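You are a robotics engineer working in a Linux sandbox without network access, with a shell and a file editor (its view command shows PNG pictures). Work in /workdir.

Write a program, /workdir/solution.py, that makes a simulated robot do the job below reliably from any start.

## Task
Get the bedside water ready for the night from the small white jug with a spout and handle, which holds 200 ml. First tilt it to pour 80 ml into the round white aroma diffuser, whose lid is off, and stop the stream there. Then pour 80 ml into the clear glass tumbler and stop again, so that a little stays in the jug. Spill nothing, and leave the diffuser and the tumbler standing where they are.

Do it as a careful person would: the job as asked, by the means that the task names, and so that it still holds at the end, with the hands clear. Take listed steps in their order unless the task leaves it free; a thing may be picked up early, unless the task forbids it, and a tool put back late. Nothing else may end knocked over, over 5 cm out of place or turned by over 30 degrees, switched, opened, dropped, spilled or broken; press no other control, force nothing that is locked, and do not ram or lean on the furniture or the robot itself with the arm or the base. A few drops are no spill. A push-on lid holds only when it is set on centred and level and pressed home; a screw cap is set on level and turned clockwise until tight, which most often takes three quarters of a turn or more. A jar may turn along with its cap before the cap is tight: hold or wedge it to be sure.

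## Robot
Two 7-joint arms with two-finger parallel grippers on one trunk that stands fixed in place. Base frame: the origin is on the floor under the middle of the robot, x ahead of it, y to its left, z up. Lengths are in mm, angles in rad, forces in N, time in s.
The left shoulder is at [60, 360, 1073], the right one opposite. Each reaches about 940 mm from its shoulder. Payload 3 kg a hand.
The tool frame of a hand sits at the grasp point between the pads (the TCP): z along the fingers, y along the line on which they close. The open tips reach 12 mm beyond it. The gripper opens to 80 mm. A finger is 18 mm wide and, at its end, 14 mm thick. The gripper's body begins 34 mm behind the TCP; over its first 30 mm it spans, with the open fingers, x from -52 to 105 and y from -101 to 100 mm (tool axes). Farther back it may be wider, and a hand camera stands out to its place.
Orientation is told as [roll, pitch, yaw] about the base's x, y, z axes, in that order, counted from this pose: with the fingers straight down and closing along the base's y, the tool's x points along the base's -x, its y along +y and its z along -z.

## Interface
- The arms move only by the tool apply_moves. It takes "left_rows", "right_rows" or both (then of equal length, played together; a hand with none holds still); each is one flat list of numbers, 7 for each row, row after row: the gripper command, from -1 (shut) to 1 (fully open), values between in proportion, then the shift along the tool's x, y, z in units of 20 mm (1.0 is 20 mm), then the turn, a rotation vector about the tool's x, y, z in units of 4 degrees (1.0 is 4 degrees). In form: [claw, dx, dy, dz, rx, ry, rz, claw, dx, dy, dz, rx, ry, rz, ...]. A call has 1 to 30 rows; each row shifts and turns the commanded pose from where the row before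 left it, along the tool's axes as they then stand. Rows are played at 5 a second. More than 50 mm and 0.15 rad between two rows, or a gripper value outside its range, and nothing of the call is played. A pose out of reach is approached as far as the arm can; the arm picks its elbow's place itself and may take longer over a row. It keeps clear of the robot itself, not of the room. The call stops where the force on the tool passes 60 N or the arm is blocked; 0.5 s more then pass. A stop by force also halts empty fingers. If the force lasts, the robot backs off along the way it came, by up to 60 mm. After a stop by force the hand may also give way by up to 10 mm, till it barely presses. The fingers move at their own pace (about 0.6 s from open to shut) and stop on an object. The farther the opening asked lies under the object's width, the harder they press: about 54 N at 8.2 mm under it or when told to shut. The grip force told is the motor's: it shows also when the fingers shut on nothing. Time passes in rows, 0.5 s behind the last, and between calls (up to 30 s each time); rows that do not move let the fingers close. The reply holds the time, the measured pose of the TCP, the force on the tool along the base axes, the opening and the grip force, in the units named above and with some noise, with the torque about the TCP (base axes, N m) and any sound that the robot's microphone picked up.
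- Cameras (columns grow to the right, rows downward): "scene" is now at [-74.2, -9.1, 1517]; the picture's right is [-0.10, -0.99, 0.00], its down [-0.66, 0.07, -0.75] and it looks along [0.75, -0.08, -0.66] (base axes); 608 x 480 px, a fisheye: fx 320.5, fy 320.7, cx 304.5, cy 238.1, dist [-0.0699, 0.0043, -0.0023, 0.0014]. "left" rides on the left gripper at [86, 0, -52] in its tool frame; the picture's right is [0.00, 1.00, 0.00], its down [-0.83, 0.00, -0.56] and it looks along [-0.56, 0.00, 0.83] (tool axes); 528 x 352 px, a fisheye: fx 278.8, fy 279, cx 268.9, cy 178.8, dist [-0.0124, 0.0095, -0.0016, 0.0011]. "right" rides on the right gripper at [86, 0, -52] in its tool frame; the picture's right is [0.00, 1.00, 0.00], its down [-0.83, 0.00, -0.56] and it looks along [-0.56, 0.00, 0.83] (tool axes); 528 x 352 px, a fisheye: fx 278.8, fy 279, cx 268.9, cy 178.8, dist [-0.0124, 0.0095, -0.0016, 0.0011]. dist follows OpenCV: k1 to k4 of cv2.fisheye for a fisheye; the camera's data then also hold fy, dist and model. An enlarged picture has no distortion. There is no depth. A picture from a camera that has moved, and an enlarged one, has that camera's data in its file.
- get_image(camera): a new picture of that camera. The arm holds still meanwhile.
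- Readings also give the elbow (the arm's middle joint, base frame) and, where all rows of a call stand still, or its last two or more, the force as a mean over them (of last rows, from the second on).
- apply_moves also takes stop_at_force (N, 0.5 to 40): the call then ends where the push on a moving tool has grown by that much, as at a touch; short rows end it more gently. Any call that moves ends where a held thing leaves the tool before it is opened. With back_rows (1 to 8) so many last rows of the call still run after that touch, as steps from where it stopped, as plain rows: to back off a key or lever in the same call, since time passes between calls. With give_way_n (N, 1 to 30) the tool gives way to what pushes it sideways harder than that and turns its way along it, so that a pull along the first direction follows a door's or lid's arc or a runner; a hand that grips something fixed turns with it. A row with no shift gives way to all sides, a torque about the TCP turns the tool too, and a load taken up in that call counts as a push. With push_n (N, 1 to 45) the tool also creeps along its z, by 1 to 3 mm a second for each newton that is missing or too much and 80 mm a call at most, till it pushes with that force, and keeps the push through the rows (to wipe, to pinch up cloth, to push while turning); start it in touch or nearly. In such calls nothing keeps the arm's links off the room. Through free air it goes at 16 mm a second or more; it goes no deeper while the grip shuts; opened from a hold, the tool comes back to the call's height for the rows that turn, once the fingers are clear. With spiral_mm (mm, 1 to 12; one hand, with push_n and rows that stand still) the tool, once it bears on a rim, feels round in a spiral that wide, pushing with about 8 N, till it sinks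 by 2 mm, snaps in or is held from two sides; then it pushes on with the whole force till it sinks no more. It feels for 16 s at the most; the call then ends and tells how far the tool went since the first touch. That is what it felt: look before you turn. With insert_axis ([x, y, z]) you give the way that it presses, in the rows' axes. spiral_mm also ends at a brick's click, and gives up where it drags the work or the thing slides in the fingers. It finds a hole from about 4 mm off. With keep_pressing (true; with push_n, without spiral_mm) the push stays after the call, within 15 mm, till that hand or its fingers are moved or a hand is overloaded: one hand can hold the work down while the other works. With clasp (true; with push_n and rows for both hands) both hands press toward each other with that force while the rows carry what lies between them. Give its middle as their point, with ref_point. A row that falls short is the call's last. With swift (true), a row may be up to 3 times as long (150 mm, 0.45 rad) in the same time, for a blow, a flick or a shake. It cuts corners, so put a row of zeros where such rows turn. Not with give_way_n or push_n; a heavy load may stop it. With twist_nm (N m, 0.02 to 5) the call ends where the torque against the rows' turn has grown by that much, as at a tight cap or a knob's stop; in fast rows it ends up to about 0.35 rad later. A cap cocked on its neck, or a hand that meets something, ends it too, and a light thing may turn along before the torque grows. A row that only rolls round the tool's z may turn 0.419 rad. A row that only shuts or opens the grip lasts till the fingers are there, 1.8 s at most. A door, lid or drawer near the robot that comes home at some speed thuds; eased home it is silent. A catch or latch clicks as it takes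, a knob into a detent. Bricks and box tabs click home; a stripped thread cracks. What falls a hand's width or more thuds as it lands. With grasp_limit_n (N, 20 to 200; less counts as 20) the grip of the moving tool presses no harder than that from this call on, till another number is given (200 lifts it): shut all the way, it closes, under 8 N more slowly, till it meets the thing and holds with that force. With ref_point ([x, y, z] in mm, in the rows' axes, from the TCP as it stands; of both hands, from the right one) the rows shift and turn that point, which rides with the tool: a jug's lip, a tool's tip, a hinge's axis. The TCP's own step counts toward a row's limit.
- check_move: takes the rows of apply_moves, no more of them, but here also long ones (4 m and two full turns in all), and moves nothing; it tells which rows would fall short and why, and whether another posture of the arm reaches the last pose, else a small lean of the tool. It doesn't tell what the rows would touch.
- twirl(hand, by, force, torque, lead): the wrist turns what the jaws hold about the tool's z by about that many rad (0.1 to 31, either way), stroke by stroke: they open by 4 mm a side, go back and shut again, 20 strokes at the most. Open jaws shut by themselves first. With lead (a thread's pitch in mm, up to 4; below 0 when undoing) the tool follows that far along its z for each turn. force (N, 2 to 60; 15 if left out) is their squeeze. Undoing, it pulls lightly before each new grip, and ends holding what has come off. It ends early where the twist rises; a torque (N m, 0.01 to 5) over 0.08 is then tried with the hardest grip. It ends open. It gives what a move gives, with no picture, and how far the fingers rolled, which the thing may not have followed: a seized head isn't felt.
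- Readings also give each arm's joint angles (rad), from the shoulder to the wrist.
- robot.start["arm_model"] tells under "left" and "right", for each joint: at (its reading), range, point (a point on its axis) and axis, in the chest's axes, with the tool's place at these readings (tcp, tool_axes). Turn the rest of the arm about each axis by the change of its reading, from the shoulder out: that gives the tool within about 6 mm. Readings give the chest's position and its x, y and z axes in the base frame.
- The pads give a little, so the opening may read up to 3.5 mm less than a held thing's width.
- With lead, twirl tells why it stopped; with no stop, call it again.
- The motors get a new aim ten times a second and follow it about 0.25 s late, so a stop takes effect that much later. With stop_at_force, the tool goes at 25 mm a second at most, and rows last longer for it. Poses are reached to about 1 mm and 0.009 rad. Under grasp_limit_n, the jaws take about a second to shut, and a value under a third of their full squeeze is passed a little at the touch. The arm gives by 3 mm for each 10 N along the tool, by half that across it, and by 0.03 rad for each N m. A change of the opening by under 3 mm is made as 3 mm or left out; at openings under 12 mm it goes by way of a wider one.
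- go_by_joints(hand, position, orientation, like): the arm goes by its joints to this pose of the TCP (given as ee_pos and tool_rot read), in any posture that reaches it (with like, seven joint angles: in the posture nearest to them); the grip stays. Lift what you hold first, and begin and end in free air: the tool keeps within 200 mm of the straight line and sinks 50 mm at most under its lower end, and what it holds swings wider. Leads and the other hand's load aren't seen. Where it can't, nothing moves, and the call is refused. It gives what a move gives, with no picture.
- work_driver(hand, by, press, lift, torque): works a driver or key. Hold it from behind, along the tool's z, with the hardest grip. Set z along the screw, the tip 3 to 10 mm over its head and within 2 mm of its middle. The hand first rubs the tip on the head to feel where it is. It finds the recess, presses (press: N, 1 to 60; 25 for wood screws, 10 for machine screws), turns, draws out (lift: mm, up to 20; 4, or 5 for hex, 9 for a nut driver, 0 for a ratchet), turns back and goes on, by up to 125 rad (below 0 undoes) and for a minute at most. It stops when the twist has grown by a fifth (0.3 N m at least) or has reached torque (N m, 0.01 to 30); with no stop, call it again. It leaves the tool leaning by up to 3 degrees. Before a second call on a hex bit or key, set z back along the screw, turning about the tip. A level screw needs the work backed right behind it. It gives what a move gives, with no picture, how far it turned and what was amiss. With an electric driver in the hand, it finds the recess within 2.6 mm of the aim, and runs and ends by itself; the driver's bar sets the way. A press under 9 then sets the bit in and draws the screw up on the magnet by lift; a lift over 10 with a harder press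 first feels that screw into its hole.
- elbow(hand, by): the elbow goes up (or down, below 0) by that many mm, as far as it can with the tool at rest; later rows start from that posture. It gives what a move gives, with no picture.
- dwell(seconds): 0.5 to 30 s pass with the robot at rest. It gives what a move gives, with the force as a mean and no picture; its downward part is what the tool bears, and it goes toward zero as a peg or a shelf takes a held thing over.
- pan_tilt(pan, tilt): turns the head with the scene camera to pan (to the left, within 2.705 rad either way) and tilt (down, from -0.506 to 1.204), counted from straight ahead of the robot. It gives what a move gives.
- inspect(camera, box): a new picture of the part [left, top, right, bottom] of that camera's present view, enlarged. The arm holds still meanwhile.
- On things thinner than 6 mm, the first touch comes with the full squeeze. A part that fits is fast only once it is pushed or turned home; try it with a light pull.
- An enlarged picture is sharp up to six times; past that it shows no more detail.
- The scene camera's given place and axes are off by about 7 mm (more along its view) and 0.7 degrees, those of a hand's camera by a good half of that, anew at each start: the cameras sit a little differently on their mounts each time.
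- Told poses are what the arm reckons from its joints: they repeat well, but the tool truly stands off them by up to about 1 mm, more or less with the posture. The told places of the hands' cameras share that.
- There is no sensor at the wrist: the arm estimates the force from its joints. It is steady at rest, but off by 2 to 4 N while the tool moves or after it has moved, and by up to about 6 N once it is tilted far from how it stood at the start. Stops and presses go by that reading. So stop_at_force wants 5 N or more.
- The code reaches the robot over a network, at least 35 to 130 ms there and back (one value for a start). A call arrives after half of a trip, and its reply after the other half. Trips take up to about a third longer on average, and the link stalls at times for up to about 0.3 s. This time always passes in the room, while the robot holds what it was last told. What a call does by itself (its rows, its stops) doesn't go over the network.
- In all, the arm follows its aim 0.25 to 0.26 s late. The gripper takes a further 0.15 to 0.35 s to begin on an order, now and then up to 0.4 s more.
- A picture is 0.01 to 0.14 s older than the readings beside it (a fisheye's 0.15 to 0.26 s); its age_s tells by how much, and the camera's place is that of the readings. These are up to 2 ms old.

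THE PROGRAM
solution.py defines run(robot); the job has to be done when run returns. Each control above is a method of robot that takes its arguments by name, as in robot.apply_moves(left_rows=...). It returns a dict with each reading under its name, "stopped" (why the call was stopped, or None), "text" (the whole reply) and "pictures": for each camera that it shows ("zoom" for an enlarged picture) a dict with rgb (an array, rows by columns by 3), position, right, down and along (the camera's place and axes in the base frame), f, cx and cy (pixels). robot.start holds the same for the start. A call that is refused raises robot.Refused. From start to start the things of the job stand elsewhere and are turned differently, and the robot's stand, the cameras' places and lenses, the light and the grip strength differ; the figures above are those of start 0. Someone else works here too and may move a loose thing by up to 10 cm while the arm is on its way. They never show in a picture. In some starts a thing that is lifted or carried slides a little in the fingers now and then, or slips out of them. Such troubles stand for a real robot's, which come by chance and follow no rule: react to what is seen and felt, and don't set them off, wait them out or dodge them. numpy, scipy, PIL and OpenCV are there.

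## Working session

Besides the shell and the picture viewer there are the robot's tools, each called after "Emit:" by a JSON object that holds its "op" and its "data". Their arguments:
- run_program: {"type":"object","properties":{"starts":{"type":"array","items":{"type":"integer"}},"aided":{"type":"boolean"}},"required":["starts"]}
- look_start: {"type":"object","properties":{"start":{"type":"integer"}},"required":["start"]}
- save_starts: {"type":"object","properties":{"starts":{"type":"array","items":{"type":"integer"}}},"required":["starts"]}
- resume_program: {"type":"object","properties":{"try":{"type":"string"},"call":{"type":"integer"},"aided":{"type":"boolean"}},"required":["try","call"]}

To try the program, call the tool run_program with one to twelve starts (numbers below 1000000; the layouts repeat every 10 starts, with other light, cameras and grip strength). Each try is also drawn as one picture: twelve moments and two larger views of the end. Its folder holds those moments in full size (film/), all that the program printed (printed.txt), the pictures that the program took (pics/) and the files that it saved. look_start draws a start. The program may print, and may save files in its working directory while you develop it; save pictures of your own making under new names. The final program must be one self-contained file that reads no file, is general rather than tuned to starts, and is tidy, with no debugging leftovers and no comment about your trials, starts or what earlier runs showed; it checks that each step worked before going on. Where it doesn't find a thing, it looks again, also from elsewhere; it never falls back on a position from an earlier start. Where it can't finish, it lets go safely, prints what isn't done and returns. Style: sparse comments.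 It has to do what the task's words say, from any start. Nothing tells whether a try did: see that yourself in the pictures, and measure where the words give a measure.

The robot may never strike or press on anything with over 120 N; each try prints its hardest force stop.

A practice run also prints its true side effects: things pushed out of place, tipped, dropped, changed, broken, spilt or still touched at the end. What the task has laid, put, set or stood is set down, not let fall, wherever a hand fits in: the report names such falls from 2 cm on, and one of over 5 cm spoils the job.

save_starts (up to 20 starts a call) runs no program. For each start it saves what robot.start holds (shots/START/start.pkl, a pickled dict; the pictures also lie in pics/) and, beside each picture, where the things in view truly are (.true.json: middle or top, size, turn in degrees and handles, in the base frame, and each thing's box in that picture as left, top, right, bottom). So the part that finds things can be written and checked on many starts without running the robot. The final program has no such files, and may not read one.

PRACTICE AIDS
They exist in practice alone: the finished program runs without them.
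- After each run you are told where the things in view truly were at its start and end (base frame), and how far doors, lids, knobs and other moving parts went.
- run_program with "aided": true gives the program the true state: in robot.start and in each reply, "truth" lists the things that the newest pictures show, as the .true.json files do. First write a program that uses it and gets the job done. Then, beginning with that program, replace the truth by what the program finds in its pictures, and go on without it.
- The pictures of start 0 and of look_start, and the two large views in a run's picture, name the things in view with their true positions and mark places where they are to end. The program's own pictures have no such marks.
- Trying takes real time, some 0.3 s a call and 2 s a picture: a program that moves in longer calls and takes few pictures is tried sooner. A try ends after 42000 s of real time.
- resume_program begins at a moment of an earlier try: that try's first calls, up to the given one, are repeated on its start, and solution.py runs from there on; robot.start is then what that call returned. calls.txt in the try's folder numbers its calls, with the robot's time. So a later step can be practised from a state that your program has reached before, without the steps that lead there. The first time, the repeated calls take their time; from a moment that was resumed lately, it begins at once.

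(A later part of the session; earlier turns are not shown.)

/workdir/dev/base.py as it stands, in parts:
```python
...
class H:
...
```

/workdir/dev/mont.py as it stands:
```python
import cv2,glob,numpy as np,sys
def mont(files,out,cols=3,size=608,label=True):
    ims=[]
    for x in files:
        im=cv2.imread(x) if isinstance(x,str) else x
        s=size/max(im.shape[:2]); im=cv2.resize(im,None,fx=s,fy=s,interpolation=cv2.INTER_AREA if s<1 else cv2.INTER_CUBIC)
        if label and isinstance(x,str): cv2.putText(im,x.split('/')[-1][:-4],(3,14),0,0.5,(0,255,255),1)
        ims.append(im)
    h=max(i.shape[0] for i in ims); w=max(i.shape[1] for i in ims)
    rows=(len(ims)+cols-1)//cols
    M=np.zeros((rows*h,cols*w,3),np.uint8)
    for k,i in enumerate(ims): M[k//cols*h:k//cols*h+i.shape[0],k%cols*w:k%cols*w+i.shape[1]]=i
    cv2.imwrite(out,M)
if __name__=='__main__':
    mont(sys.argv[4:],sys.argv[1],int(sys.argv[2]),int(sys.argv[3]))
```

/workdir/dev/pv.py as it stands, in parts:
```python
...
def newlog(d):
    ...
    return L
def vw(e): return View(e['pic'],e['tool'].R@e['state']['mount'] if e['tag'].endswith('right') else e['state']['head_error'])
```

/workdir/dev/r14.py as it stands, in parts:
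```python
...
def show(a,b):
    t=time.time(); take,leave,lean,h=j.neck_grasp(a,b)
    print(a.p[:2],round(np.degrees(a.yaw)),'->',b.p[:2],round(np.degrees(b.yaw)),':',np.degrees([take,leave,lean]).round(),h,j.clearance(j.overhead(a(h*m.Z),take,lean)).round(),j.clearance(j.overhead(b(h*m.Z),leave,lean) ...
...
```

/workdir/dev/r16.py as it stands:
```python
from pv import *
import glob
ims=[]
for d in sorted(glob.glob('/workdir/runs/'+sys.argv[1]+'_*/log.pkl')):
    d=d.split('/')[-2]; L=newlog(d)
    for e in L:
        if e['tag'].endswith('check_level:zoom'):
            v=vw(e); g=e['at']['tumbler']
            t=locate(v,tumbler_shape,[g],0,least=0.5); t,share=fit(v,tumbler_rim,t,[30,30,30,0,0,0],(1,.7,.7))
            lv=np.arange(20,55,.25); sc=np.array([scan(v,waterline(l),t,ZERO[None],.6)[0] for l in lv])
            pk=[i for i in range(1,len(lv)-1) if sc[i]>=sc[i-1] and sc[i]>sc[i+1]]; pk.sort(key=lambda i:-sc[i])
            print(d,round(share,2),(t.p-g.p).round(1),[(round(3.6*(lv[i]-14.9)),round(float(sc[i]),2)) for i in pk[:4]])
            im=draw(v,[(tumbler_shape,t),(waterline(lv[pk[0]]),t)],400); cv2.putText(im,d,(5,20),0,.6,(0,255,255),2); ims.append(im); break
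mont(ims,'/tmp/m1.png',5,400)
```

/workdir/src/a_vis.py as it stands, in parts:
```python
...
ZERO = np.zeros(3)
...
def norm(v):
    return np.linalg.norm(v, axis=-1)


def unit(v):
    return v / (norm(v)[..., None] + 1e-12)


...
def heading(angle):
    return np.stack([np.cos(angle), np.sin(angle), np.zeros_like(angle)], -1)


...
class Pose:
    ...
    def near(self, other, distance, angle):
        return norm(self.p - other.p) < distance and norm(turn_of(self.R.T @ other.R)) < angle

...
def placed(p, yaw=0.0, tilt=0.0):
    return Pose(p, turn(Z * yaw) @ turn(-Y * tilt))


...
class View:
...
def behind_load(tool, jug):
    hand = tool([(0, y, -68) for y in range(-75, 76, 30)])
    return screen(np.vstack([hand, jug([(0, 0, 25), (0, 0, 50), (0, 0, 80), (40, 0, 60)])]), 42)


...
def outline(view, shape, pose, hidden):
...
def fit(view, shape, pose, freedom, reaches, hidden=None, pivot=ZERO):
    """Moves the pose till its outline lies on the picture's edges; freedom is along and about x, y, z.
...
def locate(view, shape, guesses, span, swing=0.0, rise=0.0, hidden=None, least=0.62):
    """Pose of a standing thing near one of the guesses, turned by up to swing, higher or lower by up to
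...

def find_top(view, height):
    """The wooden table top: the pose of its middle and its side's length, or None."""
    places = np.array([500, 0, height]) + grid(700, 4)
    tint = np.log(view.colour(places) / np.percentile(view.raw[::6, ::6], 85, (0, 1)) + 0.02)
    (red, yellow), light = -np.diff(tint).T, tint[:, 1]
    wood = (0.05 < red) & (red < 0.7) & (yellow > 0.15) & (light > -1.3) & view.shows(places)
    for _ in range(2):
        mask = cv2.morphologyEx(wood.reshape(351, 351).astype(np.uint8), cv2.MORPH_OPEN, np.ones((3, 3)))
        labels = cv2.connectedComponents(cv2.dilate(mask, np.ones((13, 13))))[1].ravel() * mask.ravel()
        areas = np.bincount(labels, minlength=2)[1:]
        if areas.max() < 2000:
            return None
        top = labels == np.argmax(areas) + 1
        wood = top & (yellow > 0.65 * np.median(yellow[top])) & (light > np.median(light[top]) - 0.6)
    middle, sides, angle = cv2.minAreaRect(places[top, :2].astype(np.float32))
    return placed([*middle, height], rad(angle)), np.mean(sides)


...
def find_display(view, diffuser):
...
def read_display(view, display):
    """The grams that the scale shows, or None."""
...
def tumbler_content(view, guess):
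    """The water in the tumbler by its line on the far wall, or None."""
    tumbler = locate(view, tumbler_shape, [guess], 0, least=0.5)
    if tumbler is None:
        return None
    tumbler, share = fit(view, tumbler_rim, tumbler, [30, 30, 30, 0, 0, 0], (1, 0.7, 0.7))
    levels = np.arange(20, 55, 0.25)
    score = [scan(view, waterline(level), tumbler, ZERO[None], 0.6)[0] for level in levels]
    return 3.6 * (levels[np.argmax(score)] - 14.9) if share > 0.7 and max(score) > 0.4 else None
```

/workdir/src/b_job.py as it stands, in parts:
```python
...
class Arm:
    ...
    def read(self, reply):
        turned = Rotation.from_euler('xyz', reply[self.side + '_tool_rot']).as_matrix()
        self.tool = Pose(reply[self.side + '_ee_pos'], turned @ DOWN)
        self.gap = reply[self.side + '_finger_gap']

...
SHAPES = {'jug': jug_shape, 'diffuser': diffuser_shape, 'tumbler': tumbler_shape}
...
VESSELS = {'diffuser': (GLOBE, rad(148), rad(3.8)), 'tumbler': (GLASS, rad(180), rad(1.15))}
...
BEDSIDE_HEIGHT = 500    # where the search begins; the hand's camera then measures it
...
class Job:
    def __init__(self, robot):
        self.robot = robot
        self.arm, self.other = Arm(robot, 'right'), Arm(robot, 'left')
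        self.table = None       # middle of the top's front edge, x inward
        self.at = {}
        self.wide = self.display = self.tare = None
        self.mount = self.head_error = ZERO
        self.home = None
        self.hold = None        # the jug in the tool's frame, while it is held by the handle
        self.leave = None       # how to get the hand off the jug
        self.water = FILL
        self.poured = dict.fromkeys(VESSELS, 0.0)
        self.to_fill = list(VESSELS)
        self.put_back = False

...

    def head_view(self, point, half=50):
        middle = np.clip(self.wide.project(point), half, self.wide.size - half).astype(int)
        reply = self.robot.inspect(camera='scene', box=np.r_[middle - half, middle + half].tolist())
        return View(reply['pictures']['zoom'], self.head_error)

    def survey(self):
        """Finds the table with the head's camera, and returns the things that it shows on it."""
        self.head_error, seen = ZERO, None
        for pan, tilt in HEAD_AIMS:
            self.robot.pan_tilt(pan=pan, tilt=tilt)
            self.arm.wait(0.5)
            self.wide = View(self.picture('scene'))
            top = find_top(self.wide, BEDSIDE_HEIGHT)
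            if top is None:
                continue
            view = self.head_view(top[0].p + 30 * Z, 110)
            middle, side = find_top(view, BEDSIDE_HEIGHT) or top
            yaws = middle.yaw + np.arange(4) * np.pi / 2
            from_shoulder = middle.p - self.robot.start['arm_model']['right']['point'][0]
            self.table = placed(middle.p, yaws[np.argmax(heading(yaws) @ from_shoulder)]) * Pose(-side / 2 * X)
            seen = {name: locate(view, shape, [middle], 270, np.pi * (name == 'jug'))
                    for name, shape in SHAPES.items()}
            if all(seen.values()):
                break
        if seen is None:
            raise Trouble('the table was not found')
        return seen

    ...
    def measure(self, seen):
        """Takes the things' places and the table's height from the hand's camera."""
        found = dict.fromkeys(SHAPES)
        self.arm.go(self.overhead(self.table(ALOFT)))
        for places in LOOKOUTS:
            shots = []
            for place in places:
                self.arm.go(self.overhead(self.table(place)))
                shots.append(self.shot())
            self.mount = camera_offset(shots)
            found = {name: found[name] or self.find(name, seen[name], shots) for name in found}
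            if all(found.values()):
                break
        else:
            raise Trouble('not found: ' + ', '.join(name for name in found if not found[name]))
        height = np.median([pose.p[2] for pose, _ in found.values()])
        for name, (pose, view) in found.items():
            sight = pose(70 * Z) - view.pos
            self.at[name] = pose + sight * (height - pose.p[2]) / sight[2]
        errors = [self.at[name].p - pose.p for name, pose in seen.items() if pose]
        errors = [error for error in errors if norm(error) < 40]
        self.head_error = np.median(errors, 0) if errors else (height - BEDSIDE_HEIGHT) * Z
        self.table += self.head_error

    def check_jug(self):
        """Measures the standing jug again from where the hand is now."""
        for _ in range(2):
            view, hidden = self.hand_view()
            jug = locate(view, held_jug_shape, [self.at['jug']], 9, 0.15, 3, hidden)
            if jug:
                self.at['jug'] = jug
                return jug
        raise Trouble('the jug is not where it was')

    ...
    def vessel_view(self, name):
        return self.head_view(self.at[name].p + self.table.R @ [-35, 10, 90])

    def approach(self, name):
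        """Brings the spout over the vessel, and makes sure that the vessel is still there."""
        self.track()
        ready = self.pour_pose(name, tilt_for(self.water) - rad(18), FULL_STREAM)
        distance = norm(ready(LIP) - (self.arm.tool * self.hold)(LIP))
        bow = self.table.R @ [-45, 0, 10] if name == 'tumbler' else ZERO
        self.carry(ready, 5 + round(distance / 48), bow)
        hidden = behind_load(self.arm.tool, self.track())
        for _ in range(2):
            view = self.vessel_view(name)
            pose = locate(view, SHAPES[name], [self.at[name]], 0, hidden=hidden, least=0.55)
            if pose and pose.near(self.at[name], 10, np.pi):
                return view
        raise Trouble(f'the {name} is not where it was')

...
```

View /tmp/m1.png

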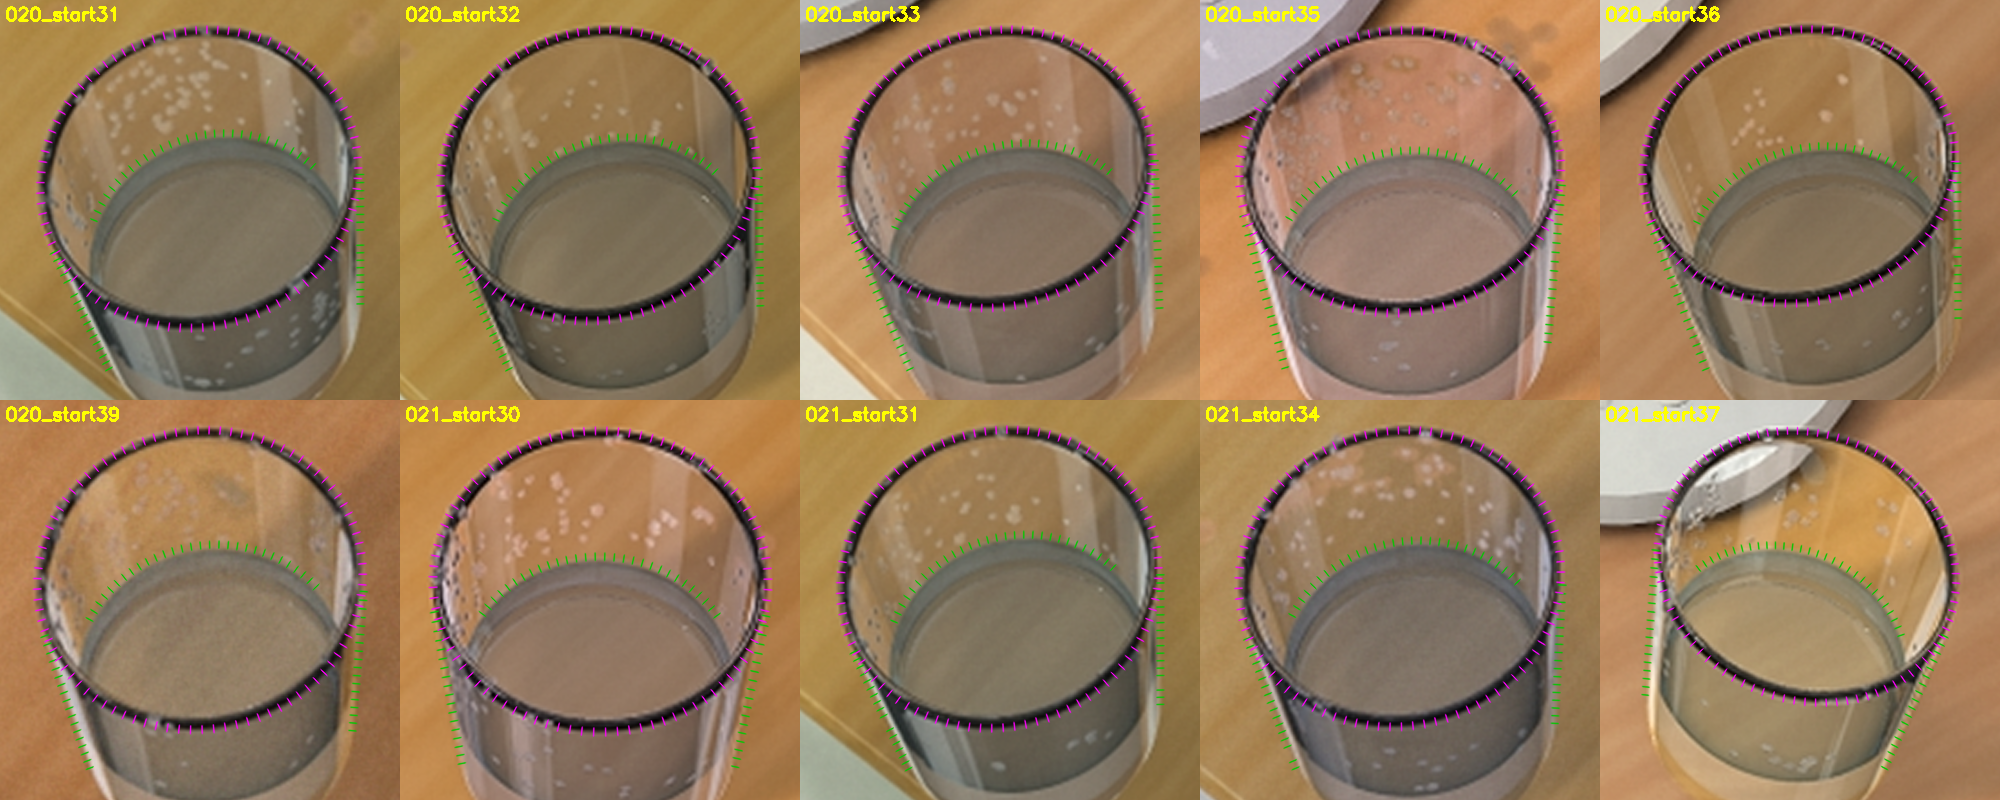

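```bash
cd /workdir; grep -h "with rest" runs/020_*/printed.txt; cd dev; export OMP_NUM_THREADS=1; for f in 3 8 100; do sed "s/\[30,30,30/[$f,$f,$f/" r16.py > /tmp/r16b.py; echo $f; PYTHONPATH=. python /tmp/r16b.py '02*' | cut -d')' -f1; done; cd ..; cat src/a_vis.py src/b_job.py > solution.py; python -m pyflakes solution.py; python -c "import ast;ast.parse(open('solution.py').read())"; awk 'length>120' solution.py; grep -n "open(\|pickle\|truth" solution.py
```

```text
diffuser 78 with rest 117 -> tumbler 83
diffuser 76 with rest 117 -> tumbler 83
diffuser 75 with rest 116 -> tumbler 84
diffuser 77 with rest 117 -> tumbler 83
diffuser 77 with rest 116 -> tumbler 84
diffuser 79 with rest 118 -> tumbler 82
3
8
100
    '002332100036776510258778840388425972497203883497102883596102783597102883497103883388414872269767851036787520002343200',
    '001221000024665100257897200366797200232597200110497200000497200000497200000497100111597310245799642367888774134444442',
    '112332100146777520378778951477436972233115972110136962001368731013687410137863100369742111599865552588887873244444432',
    '112332110246777521478879951476437972243226972112457841112689731102468852222115984575214984599757973268888741123454310',
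    '110012210100256620001479840013689830025778830147647830267327830586237941798668974677779985233348952100026730000013420',
    '122222210267766641389766641488422210488533200499777630478668972134224894121002795454214884488657862258888630013444210',
    '001222100024676520158878851378534541487322210598666520599768861598425983597202884488313883269757862036888730012444310',
    '222222221477777762377778983123237962000037730000168510001487300002695100003883000015972000016961000016851000013420000',
    '012332100146667530378657961488314982388314872168756851158878840377546862587202884597202894488546873147777741012444210',
    '012332100146776410378778840597325972596103883597214883389757983147767983023335883244214872378667841147887520012343100',Traceback (most recent call last):
  File "/tmp/r16b.py", line 1, in <module>
    from pv import *
  File "/workdir/dev/pv.py", line 3, in <module>
    import a_vis as V
  File "/workdir/src/a_vis.py", line 11, in <module>
    import cv2
ModuleNotFoundError: No module named 'cv2'
Traceback (most recent call last):
  File "/tmp/r16b.py", line 1, in <module>
    from pv import *
  File "/workdir/dev/pv.py", line 3, in <module>
    import a_vis as V
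  File "/workdir/src/a_vis.py", line 11, in <module>
    import cv2
ModuleNotFoundError: No module named 'cv2'
Traceback (most recent call last):
  File "/tmp/r16b.py", line 1, in <module>
    from pv import *
  File "/workdir/dev/pv.py", line 3, in <module>
    import a_vis as V
  File "/workdir/src/a_vis.py", line 11, in <module>
    import cv2
ModuleNotFoundError: No module named 'cv2'
python3.13: No module named pyflakes
```

```bash
cd /workdir/dev; export OMP_NUM_THREADS=1; for f in 1.5 3 8 30; do sed "s/\[30,30,30/[$f,$f,$f/" r16.py > r16b.py; echo $f; python r16b.py '02*' | cut -d')' -f1; done
```

```text
1.5
020_start31 0.94 [-1.3  0.  -0.1] [(83, 0.51
020_start32 0.96 [-2.3 -1.2 -0. ] [(82, 0.54
020_start33 0.73 [-0.  -2.1 -0.2] [(82, 0.54
020_start35 0.86 [-1.4 -0.4 -0. ] [(85, 0.57
020_start36 0.74 [-4.1 -0.1  0.1] [(87, 0.51
020_start39 0.8 [ 0.6  1.  -0.2] [(77, 0.53
021_start30 0.92 [-1.1 -1.9 -0. ] [(75, 0.58
021_start31 0.97 [-1.7 -0.7 -0.1] [(81, 0.51
021_start34 0.78 [ 0.6  0.6 -0.1] [(82, 0.45
021_start37 0.41 [ 4.2 -1.6 -0. ] [(64, 0.59
3
020_start31 0.96 [-1.2  0.  -0.3] [(83, 0.51
020_start32 0.94 [-2.3 -1.2 -0.1] [(82, 0.54
020_start33 0.76 [ 0.2 -2.1 -0.6] [(81, 0.54
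020_start35 0.86 [-1.4 -0.3 -0.1] [(85, 0.57
020_start36 0.78 [-4.4 -0.1  0.6] [(87, 0.51
020_start39 0.78 [ 0.8  0.8 -0.7] [(77, 0.54
021_start30 0.92 [-1.1 -2.  -0.1] [(75, 0.58
021_start31 0.97 [-1.6 -0.7 -0.2] [(81, 0.51
021_start34 0.77 [ 0.7  0.7 -0.4] [(82, 0.44
021_start37 0.41 [ 4.3 -1.2 -0.1] [(64, 0.56
8
020_start31 0.97 [-0.7  0.1 -1.4] [(84, 0.51
020_start32 0.94 [-2.2 -1.1 -0.2] [(82, 0.54
020_start33 0.78 [ 1.5 -1.9 -3. ] [(82, 0.53
020_start35 0.87 [-1.3 -0.3 -0.3] [(85, 0.57
020_start36 0.79 [-5.7 -0.3  3.1] [(86, 0.51
020_start39 0.86 [ 2.6  1.  -4.3] [(77, 0.53
021_start30 0.92 [-0.8 -2.  -0.6] [(75, 0.57
021_start31 0.98 [-1.3 -0.6 -1.1] [(81, 0.51
021_start34 0.77 [ 1.4  0.8 -1.9] [(82, 0.44
021_start37 0.44 [ 4.6 -1.1 -0.8] [(65, 0.55
30
020_start31 0.97 [ 0.1  0.3 -3.4] [(84, 0.51
020_start32 0.94 [-2.1 -1.1 -0.5] [(82, 0.54
020_start33 0.9 [ 4.  -1.5 -7.7] [(82, 0.53
020_start35 0.87 [-0.9 -0.3 -1.2] [(85, 0.57
020_start36 0.97 [-8.9 -0.6  9. ] [(85, 0.5
020_start39 0.96 [  5.3   1.4 -10. ] [(78, 0.53
021_start30 0.96 [-0.3 -2.1 -1.6] [(75, 0.57
021_start31 0.98 [-0.6 -0.5 -2.7] [(81, 0.51
021_start34 0.87 [ 4.8  0.5 -9.1] [(83, 0.49
021_start37 0.96 [ 17.3  -2.6 -26.4] [(73, 0.59
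```

```bash
cd /workdir/dev; export OMP_NUM_THREADS=1; cat > r17.py <<'E'
from pv import *
import glob
for d in sorted(glob.glob('/workdir/runs/016_*/log.pkl')+glob.glob('/workdir/runs/02*/log.pkl')):
    d=d.split('/')[-2]; L=newlog(d); o=[]; k=0
    for e in L:
        if e['tag'].endswith('approach:zoom') and 'fill' in e['tag']:
            name='diffuser' if e['state']['poured']['diffuser']==0 else 'tumbler'
            sh={'diffuser':diffuser_shape,'tumbler':tumbler_shape}[name]
            v=vw(e); g=e['at'][name]; hid=behind_load(e['tool'],e['tool']*e['hold'])
            Q=[]; V.best_fit=lambda fits,least:(Q.append(max(f[1] for f in fits)),max(fits,key=lambda f:f[1])[0])[1]
            t=locate(v,sh,[g],0,hidden=hid); t2,q2=fit(v,sh,t,[30,30,30,0,0,0],(2,1,.7),hid)
            o.append(f"{name} q {Q[0]:.2f} d {(t.p-g.p).round(1)} free {q2:.2f} dz {t2.p[2]-g.p[2]:.0f} n {len(outline(v,sh,t,hid)[0])}")
    print(d,' | '.join(o),'head_err',np.round(e['state']['head_error']))
E
python r17.py
```

```text
016_start30 diffuser q 0.84 d [1.2 3.1 0. ] free 0.84 dz 0 n 94 | tumbler q 0.99 d [-0.8 -0.5  0. ] free 1.00 dz -0 n 72 head_err [  5. -14.   1.]
016_start31 diffuser q 0.77 d [2.5 1.5 0. ] free 0.76 dz 1 n 86 | tumbler q 0.97 d [-1.1 -0.5  0. ] free 0.96 dz 2 n 70 head_err [-2.  2. -1.]
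016_start32 diffuser q 0.75 d [0.8 3.6 0. ] free 0.76 dz 2 n 83 | tumbler q 0.91 d [-1.1 -2.4  0. ] free 0.93 dz 3 n 68 head_err [-3. -6.  5.]
016_start33 diffuser q 0.72 d [-2.6  0.5  0. ] free 0.73 dz 4 n 83 | tumbler q 1.00 d [-0.2 -2.7  0. ] free 1.00 dz -1 n 66 head_err [ 2. -7. -1.]
016_start34 diffuser q 0.84 d [-0.2  1.4  0. ] free 0.81 dz -1 n 86 | tumbler q 0.94 d [ 0.1 -1.9  0. ] free 0.94 dz -1 n 71 head_err [0. 4. 1.]
016_start35 diffuser q 0.82 d [1.2 1.1 0. ] free 0.81 dz 1 n 85 | tumbler q 0.82 d [-1.2 -1.8  0. ] free 0.79 dz 6 n 67 head_err [-9.  4. -8.]
016_start36 diffuser q 0.77 d [5.2 1.9 0. ] free 0.77 dz 2 n 81 | tumbler q 0.71 d [-2.7  0.1  0. ] free 0.91 dz 16 n 69 head_err [-19.   2.   4.]
016_start37 diffuser q 0.77 d [-7.2 -1.6  0. ] free 0.84 dz -8 n 93 | tumbler q 0.80 d [ 1.3 -4.2  0. ] free 0.84 dz -8 n 69 head_err [19.  7. -8.]
016_start38 diffuser q 0.82 d [2.4 0.3 0. ] free 0.80 dz 4 n 87 | tumbler q 0.77 d [-0.9 -0.1  0. ] free 0.94 dz 8 n 70 head_err [-0. -2. -7.]
016_start39 diffuser q 0.80 d [-2.6 -2.5  0. ] free 0.82 dz -4 n 86 | tumbler q 0.96 d [0.4 0.7 0. ] free 0.96 dz -7 n 75 head_err [0. 0. 0.]
020_start31 diffuser q 0.77 d [2.  2.2 0. ] free 0.76 dz 1 n 88 | tumbler q 0.96 d [-1.1 -0.4  0. ] free 0.94 dz 2 n 70 head_err [-2.  3. -1.]
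020_start32 diffuser q 0.75 d [1.7 5.2 0. ] free 0.75 dz 3 n 87 | tumbler q 0.93 d [-2.1 -1.7  0. ] free 0.97 dz 3 n 68 head_err [-4. -8.  5.]
020_start33 diffuser q 0.70 d [-1.6  1.   0. ] free 0.73 dz 7 n 80 | tumbler q 1.00 d [-0.2 -2.5  0. ] free 1.00 dz -1 n 66 head_err [ 2. -6. -0.]
020_start35 diffuser q 0.81 d [ 1.9 -0.1  0. ] free 0.81 dz -0 n 83 | tumbler q 0.78 d [-1.2 -1.5  0. ] free 0.93 dz 5 n 69 head_err [-8.  4. -8.]
020_start36 diffuser q 0.77 d [4.5 1.9 0. ] free 0.77 dz 2 n 79 | tumbler q 0.72 d [-2.6  0.   0. ] free 0.90 dz 15 n 67 head_err [-18.   2.   4.]
020_start39 diffuser q 0.79 d [-2.2 -1.9  0. ] free 0.79 dz -3 n 86 | tumbler q 0.96 d [0.3 0.7 0. ] free 0.96 dz -7 n 73 head_err [10.  8.  2.]
021_start30 diffuser q 0.83 d [0.8 2.2 0. ] free 0.84 dz -0 n 94 | tumbler q 0.99 d [-1.2 -1.9  0. ] free 0.99 dz 1 n 71 head_err [  5. -15.   0.]
021_start31 diffuser q 0.76 d [1.4 0.7 0. ] free 0.76 dz 1 n 84 | tumbler q 0.97 d [-1.6 -1.   0. ] free 0.97 dz 1 n 70 head_err [-2.  2. -2.]
021_start34 diffuser q 0.81 d [-1.5  0.3  0. ] free 0.79 dz -2 n 83 | tumbler q 0.90 d [ 0.6 -1.3  0. ] free 0.92 dz -2 n 72 head_err [1. 5. 0.]
021_start37 diffuser q 0.88 d [-6.2 -1.7  0. ] free 0.90 dz -5 n 86 | tumbler q 0.85 d [ 2.1 -2.9  0. ] free 0.85 dz -7 n 71 head_err [22.  7. -7.]
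```

```bash
cd /workdir/dev; export OMP_NUM_THREADS=1; cat > r18.py <<'E'
from pv import *
import glob
rng=np.random.default_rng(0)
Q=[]; V.best_fit=lambda fits,least:(Q.append(max(f[1] for f in fits)),max(fits,key=lambda f:f[1])[0])[1]
for d in sorted(glob.glob('/workdir/runs/016_*/log.pkl')+glob.glob('/workdir/runs/021*/log.pkl')):
    d=d.split('/')[-2]; L=newlog(d); o=[]; k=0
    for e in L:
        if e['tag'].endswith('survey:zoom'): sv=View(e['pic'])
        if e['tag'].endswith('approach:zoom') and 'fill' in e['tag']:
            name='diffuser' if e['state']['poured']['diffuser']==0 else 'tumbler'
            sh={'diffuser':diffuser_shape,'tumbler':tumbler_shape}[name]
            g=e['at'][name]; hid=behind_load(e['tool'],e['tool']*e['hold'])
            s=locate(sv,sh,[placed([*(g.p-e['state']['head_error'])[:2],500])],9); qs=Q[-1]
            v=View(e['pic'],g.p-s.p); txt=f'{name[:4]} sv {qs:.2f}'
            for rise in (0,8,16):
                t=locate(v,sh,[g],0,0,rise,hid); q=Q[-1]; top=g(90*Z)
                fp=[]
                for a in rng.uniform(0,6.3,6):
                    gg=g+rng.uniform(22,60)*heading(np.array(a)); tt=locate(v,sh,[gg],0,0,rise,hid)
                    fp.append(Q[-1]*(norm(np.cross(tt.p-gg.p,unit(top-v.pos)))<10))
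                txt+=f" [q {q:.2f} d {norm(np.cross(t.p-g.p,unit(top-v.pos))):.1f} fp {max(fp):.2f}]"
            o.append(txt)
    print(d,' | '.join(o))
E
python r18.py
```

```text
016_start30 diff sv 0.97 [q 0.82 d 0.2 fp 0.21] [q 0.85 d 0.7 fp 0.49] [q 0.84 d 0.7 fp 0.00] | tumb sv 0.91 [q 0.99 d 0.4 fp 0.32] [q 0.99 d 0.3 fp 0.20] [q 0.99 d 0.3 fp 0.16]
016_start31 diff sv 0.94 [q 0.76 d 0.4 fp 0.23] [q 0.80 d 0.4 fp 0.20] [q 0.79 d 0.4 fp 0.24] | tumb sv 0.97 [q 0.96 d 0.5 fp 0.20] [q 0.97 d 0.5 fp 0.48] [q 0.97 d 0.6 fp 0.46]
016_start32 diff sv 0.94 [q 0.72 d 0.2 fp 0.09] [q 0.75 d 0.2 fp 0.21] [q 0.74 d 0.2 fp 0.16] | tumb sv 0.96 [q 0.90 d 0.6 fp 0.20] [q 0.94 d 1.0 fp 0.52] [q 0.94 d 1.0 fp 0.00]
016_start33 diff sv 0.93 [q 0.73 d 0.9 fp 0.35] [q 0.74 d 1.0 fp 0.00] [q 0.75 d 1.5 fp 0.31] | tumb sv 0.99 [q 1.00 d 1.0 fp 0.25] [q 1.00 d 0.6 fp 0.55] [q 1.00 d 0.6 fp 0.21]
016_start34 diff sv 0.97 [q 0.78 d 0.5 fp 0.31] [q 0.80 d 0.5 fp 0.00] [q 0.80 d 0.5 fp 0.37] | tumb sv 0.91 [q 0.94 d 1.3 fp 0.20] [q 0.94 d 1.0 fp 0.41] [q 0.94 d 1.0 fp 0.42]
016_start35 diff sv 1.00 [q 0.81 d 0.1 fp 0.15] [q 0.85 d 0.4 fp 0.30] [q 0.86 d 0.4 fp 0.25] | tumb sv 0.91 [q 0.80 d 0.8 fp 0.27] [q 0.80 d 0.8 fp 0.49] [q 0.81 d 0.8 fp 0.53]
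016_start36 diff sv 0.83 [q 0.75 d 1.7 fp 0.26] [q 0.76 d 1.7 fp 0.21] [q 0.79 d 2.4 fp 0.20] | tumb sv 0.96 [q 0.71 d 0.7 fp 0.32] [q 0.86 d 0.5 fp 0.42] [q 0.91 d 0.7 fp 0.42]
016_start37 diff sv 0.62 [q 0.79 d 1.7 fp 0.14] [q 0.82 d 1.6 fp 0.27] [q 0.84 d 1.5 fp 0.51] | tumb sv 0.60 [q 0.79 d 2.7 fp 0.28] [q 0.80 d 2.3 fp 0.10] [q 0.85 d 1.9 fp 0.42]
016_start38 diff sv 0.95 [q 0.82 d 0.4 fp 0.22] [q 0.81 d 0.4 fp 0.15] [q 0.81 d 0.5 fp 0.00] | tumb sv 0.89 [q 0.77 d 0.5 fp 0.11] [q 0.87 d 0.7 fp 0.00] [q 0.87 d 0.7 fp 0.28]
016_start39 diff sv 0.97 [q 0.82 d 0.2 fp 0.40] [q 0.88 d 0.8 fp 0.24] [q 0.89 d 0.8 fp 0.24] | tumb sv 0.92 [q 0.96 d 1.1 fp 0.38] [q 0.95 d 0.6 fp 0.33] [q 0.95 d 0.9 fp 0.00]
021_start30 diff sv 0.98 [q 0.82 d 0.2 fp 0.06] [q 0.85 d 0.6 fp 0.27] [q 0.84 d 0.8 fp 0.00] | tumb sv 0.93 [q 0.99 d 0.5 fp 0.00] [q 0.99 d 0.5 fp 0.00] [q 0.99 d 0.5 fp 0.21]
021_start31 diff sv 0.94 [q 0.77 d 0.3 fp 0.18] [q 0.76 d 0.3 fp 0.22] [q 0.77 d 0.3 fp 0.24] | tumb sv 0.95 [q 0.97 d 0.4 fp 0.15] [q 0.97 d 0.4 fp 0.20] [q 0.97 d 0.4 fp 0.21]
021_start34 diff sv 0.97 [q 0.80 d 0.3 fp 0.28] [q 0.79 d 0.3 fp 0.35] [q 0.79 d 0.3 fp 0.19] | tumb sv 0.90 [q 0.92 d 1.3 fp 0.32] [q 0.93 d 1.0 fp 0.21] [q 0.93 d 1.0 fp 0.00]
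021_start37 diff sv 0.70 [q 0.85 d 1.7 fp 0.33] [q 0.87 d 1.7 fp 0.27] [q 0.87 d 1.7 fp 0.00] | tumb sv 0.80 [q 0.81 d 2.7 fp 0.25] [q 0.82 d 2.3 fp 0.26] [q 0.90 d 1.9 fp 0.27]
```

```bash
cd /workdir/dev; export OMP_NUM_THREADS=1; cat > r19.py <<'E'
from pv import *
import glob
Q=[]; V.best_fit=lambda fits,least:(Q.append(fits),max(fits,key=lambda f:f[1])[0])[1]
SH={'jug':jug_shape,'diffuser':diffuser_shape,'tumbler':tumbler_shape}
for d in sorted(glob.glob('/workdir/runs/01[56]_*/log.pkl')+glob.glob('/workdir/runs/021*37/log.pkl')):
    d=d.split('/')[-2]; L=newlog(d); at=[e for e in L if len(e['at'])==3][0]['at']
    for e in L:
        if e['tag'].endswith('survey:zoom') and e['clock']<30:
            sv=View(e['pic']); mid,_=find_top(sv,500); txt=''
            for rise in (0,16):
                t0=time.time()
                for n,sh in SH.items():
                    p=locate(sv,sh,[mid],270,np.pi*(n=='jug'),rise); q=max(f[1] for f in Q[-1]); fp=max([f[1] for f in Q[-1] if not f[0].near(p,35,.5)]+[0])
                    s=p(70*Z)-sv.pos; p2=p+s*(500-p.p[2])/s[2]
                    txt+=f" {n[:3]} {q:.2f}/{fp:.2f} {(at[n].p-p2.p)[:2].round().astype(int)}"
                txt+=f' z{p.p[2]:.0f} {time.time()-t0:.1f}s |'
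            print(d,txt)
E
python r19.py
```

```text
015_start25  jug 0.98/0.73 [ 3 -6] dif 0.98/0.41 [ 3 -7] tum 0.97/0.36 [ 3 -5] z500 4.2s | jug 0.98/0.70 [ 3 -6] dif 0.98/0.47 [ 3 -7] tum 0.97/0.45 [ 4 -5] z503 7.4s |
015_start27  jug 0.97/0.73 [-10 -14] dif 0.99/0.47 [ -9 -16] tum 0.89/0.40 [-10 -12] z500 4.0s | jug 0.98/0.42 [-10 -14] dif 0.98/0.46 [ -9 -16] tum 0.94/0.42 [-10 -12] z490 7.6s |
015_start29  jug 0.97/0.74 [-11 -14] dif 0.95/0.43 [-11 -13] tum 0.90/0.63 [-11 -13] z500 3.8s | jug 0.98/0.49 [-11 -14] dif 0.95/0.47 [-11 -13] tum 0.97/0.60 [-11 -13] z493 7.0s |
016_start30  jug 0.97/0.74 [  5 -14] dif 0.97/0.45 [  4 -17] tum 0.91/0.46 [  6 -14] z500 4.0s | jug 0.97/0.48 [  5 -14] dif 0.97/0.50 [  4 -17] tum 0.97/0.58 [  5 -14] z488 7.5s |
016_start31  jug 0.94/0.51 [-2  3] dif 0.94/0.44 [-5  1] tum 0.97/0.39 [-1  2] z500 4.0s | jug 0.94/0.53 [-2  2] dif 0.97/0.47 [-4  1] tum 0.97/0.47 [-1  2] z504 7.2s |
016_start32  jug 0.92/0.72 [-2 -7] dif 0.94/0.44 [ -3 -10] tum 0.96/0.50 [-1 -5] z500 3.8s | jug 0.93/0.56 [-2 -7] dif 0.94/0.43 [ -3 -10] tum 0.99/0.49 [-1 -5] z494 7.3s |
016_start33  jug 0.93/0.72 [ 2 -7] dif 0.93/0.31 [ 5 -8] tum 0.99/0.42 [ 1 -5] z500 3.8s | jug 0.95/0.48 [ 2 -7] dif 0.96/0.34 [ 4 -8] tum 0.99/0.45 [ 1 -5] z491 7.0s |
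016_start34  jug 0.95/0.72 [0 4] dif 0.97/0.49 [1 2] tum 0.91/0.50 [0 5] z500 3.4s | jug 0.95/0.53 [0 4] dif 0.99/0.52 [1 2] tum 0.96/0.54 [0 5] z491 6.9s |
016_start35  jug 0.97/0.71 [-9  4] dif 1.00/0.47 [-10   3] tum 0.90/0.38 [-7  5] z500 4.0s | jug 0.98/0.43 [-9  4] dif 1.00/0.50 [-10   3] tum 0.95/0.44 [-7  5] z487 7.6s |
016_start36  jug 0.91/0.76 [-18   3] dif 0.82/0.52 [-24   2] tum 0.96/0.54 [-15   2] z500 3.7s | jug 0.93/0.58 [-17   3] dif 0.96/0.50 [-22   1] tum 0.97/0.53 [-15   2] z502 6.9s |
016_start37  jug 0.85/0.76 [22  5] dif 0.64/0.41 [30  6] tum 0.61/0.39 [18  8] z500 4.1s | jug 0.97/0.53 [21  6] dif 0.99/0.43 [28  6] tum 0.89/0.42 [20  8] z488 7.7s |
016_start38  jug 0.91/0.74 [ 0 -1] dif 0.95/0.47 [-2 -2] tum 0.89/0.37 [ 1 -2] z500 3.9s | jug 0.94/0.54 [ 1 -1] dif 1.00/0.50 [-2 -2] tum 0.95/0.47 [ 1 -2] z494 7.3s |
016_start39  jug 0.94/0.73 [10  8] dif 0.97/0.38 [13 11] tum 0.92/0.50 [9 7] z500 4.0s | jug 0.96/0.50 [10  8] dif 0.99/0.45 [12 11] tum 0.94/0.51 [9 7] z497 7.2s |
021_start37  jug 0.92/0.79 [22  5] dif 0.64/0.32 [30  6] tum 0.60/0.33 [19  7] z500 4.0s | jug 0.97/0.52 [22  5] dif 0.99/0.44 [28  6] tum 0.89/0.47 [20  8] z481 7.4s |
021_start37  jug 0.95/0.76 [21  6] dif 0.75/0.37 [28  7] tum 0.80/0.39 [18  8] z500 3.7s | jug 0.96/0.45 [21  6] dif 0.99/0.49 [27  7] tum 0.99/0.48 [20  8] z495 6.8s |
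```

```bash
cd /workdir; export OMP_NUM_THREADS=1; python - <<'E'
s=open('src/a_vis.py').read()
s=s.replace('''def find_top(view, height):''','''def at_height(pose, view, height):
    """The pose moved along the line of sight till it stands at that height."""
    sight = pose(70 * Z) - view.pos
    return pose + sight * (height - pose.p[2]) / sight[2]


def locate_far(view, shape, guess, span, swing=0.0, **options):
    """Like locate, from too far to tell the distance: the thing is taken to stand as high as the guess."""
    pose = locate(view, shape, [guess], span, swing, 16, **options)
    return pose and at_height(pose, view, guess.p[2])


def find_top(view, height):''')
s=s.replace("tumbler = locate(view, tumbler_shape, [guess], 0, least=0.5)","tumbler = locate(view, tumbler_shape, [guess], 0, rise=16, least=0.5)")
open('src/a_vis.py','w').write(s)
s=open('src/b_job.py').read()
def rep(a,b):
    global s
    assert s.count(a)==1,a
    s=s.replace(a,b)
rep("        self.mount = self.head_error = ZERO\n","        self.mount = ZERO\n        self.head_error = {}\n")
rep("def head_view(self, point, half=50):","def head_view(self, point, half, error=ZERO):")
rep("return View(reply['pictures']['zoom'], self.head_error)","return View(reply['pictures']['zoom'], error)")
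rep("        self.head_error, seen = ZERO, None\n","        seen = None\n")
rep("locate(view, shape, [middle], 270, np.pi * (name == 'jug'))","locate_far(view, shape, middle, 270, np.pi * (name == 'jug'))")
a=s.index("        for name, (pose, view) in found.items():\n            sight"); b=s.index("    def check_jug")
s=s[:a]+'''        self.at = {name: at_height(pose, view, height) for name, (pose, view) in found.items()}
        self.correct_head(seen, height)

    def correct_head(self, seen, height):
        """Takes the error of the head's camera from the things that both cameras show."""
        errors = {name: self.at[name].p - pose.p for name, pose in seen.items() if pose}
        unmoved = [error for error in errors.values() if norm(error) < 55]
        common = np.median(unmoved, 0) if unmoved else (height - BEDSIDE_HEIGHT) * Z
        self.table += common
        for name in VESSELS:
            own = errors.get(name, common)
            self.head_error[name] = own if norm(own - common) < 15 else common

'''+s[b:]
rep("return self.head_view(self.at[name].p + self.table.R @ [-35, 10, 90])","return self.head_view(self.at[name].p + self.table.R @ [-35, 10, 90], 50, self.head_error[name])")
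rep("locate(view, SHAPES[name], [self.at[name]], 0, hidden=hidden, least=0.55)","locate_far(view, SHAPES[name], self.at[name], 0, hidden=hidden, least=0.58)")
rep("pose.near(self.at[name], 10, np.pi)","pose.near(self.at[name], 8, np.pi)")
open('src/b_job.py','w').write(s)
s=open('dev/pv.py').read()
s=s.replace("else e['state']['head_error'])","else he(e))\ndef he(e,name='tumbler'):\n    h=e['state']['head_error']; return h.get(name,ZERO) if isinstance(h,dict) else h")
open('dev/pv.py','w').write(s)
E
python dev/fake2.py | grep -e '->' -e NOT -e Inter -e Error; cd dev; cat > r20.py <<'E'
from pv import *
import glob
for d in sorted(glob.glob('/workdir/runs/016_*/log.pkl')+glob.glob('/workdir/runs/02*/log.pkl')):
    d=d.split('/')[-2]; L=newlog(d); o=[]; H={}; disp=None
    for e in L:
        if e['tag'].endswith('survey:zoom'): sv=View(e['pic'])
        if e['tag'].endswith('approach:zoom') and not H:
            for n,sh in (('diffuser',diffuser_shape),('tumbler',tumbler_shape)):
                g=e['at'][n]; H[n]=g.p-locate_far(sv,sh,placed([*(g.p-he(e))[:2],500]),9).p
            v=View(e['pic'],H['diffuser']); disp=find_display(v,e['at']['diffuser']); o.append(read_display(v,disp))
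        if e['tag'].endswith('weigh:zoom'): o.append(read_display(View(e['pic'],H['diffuser']),disp))
        if e['tag'].endswith('check_level:zoom'): o.append(('level',tumbler_content(View(e['pic'],H['tumbler']),e['at']['tumbler'])))
    print(d,o)
E
python r20.py
```

```text
  -> 0 {'diffuser': 79, 'tumbler': 80, 'spill': 0} t 110 calls 42 ik 0.1 q7 -2.84 0.75 jug [-0.  0. -1.] 0
  -> 1 {'diffuser': 79, 'tumbler': 80, 'spill': 0} t 100 calls 42 ik 0.2 q7 -0.96 0.77 jug [ 0. -0. -0.] 0
  -> 4 {'diffuser': 79, 'tumbler': 80, 'spill': 0} t 99 calls 42 ik 0.1 q7 -0.93 0.79 jug [ 0. -0. -1.] 0
  -> 8 {'diffuser': 79, 'tumbler': 80, 'spill': 0} t 110 calls 42 ik 0.2 q7 -2.4 0.96 jug [-0. -0. -1.] 0
Interrupted: the jug is not where it was
  -> 0 {'diffuser': 79, 'tumbler': 80, 'spill': 0} t 134 calls 55 ik 0.1 q7 -2.84 0.75 jug [55.  7. -1.] 80
  -> 1 {'diffuser': 79, 'tumbler': 80, 'spill': 0} t 131 calls 56 ik 0.2 q7 -1.65 0.77 jug [ 21. -18.  -1.] 87
Interrupted: the tumbler is not where it was
NOT DONE: the jug was not put back
  -> 3 {'diffuser': 79, 'tumbler': 80, 'spill': 0} t 145 calls 60 ik 0.2 q7 -1.66 0.8 jug [  3. -57.  -1.] 135
016_start30 [264, 317, 336, 345, 346]
016_start31 [264, 320, 336, 345, 346]
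016_start32 [264, 316, 337, 345, 345]
016_start33 [264, 318, 336, 346, 347]
016_start34 [264, 317, 334, 345, 346]
016_start35 [264, 317, 335, 345, 346]
016_start36 [264, 315, 336, 343, 344]
016_start37 [264, 321, 338, 344, 345]
016_start38 [264, 317, 335, 346, 347]
016_start39 [264, 318, 336, 345, 346]
020_start31 [264, 318, 339, 342, ('level', np.float64(84.06)), 342, 381]
020_start32 [264, 317, 336, 340, ('level', np.float64(82.26)), 340, 381]
020_start33 [264, 320, 337, 339, ('level', np.float64(83.16000000000001)), 339, 380]
020_start35 [264, 318, 338, 341, ('level', np.float64(85.86000000000001)), 341, 381]
020_start36 [264, 315, 337, 341, ('level', np.float64(83.16000000000001)), 341, 380]
020_start39 [264, 318, 340, 343, ('level', np.float64(77.76)), 343, 382]
021_start30 [264, 321, 342, 345, ('level', np.float64(75.96000000000001)), 345, 384]
021_start31 [264, 320, 344, 346, ('level', np.float64(82.26)), 346, 383]
021_start34 [264, 319, 341, 343, ('level', np.float64(85.86000000000001)), 343, 382]
021_start37 [264, 322, 340, 343, ('level', np.float64(73.26)), 342, 384]
```

```bash
cd /workdir; cat src/a_vis.py src/b_job.py > solution.py; python -c "import solution"; rm -rf __pycache__; md5sum solution.py
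```

```text
ef245978cdb976b691825c0d93bcb296  solution.py
```

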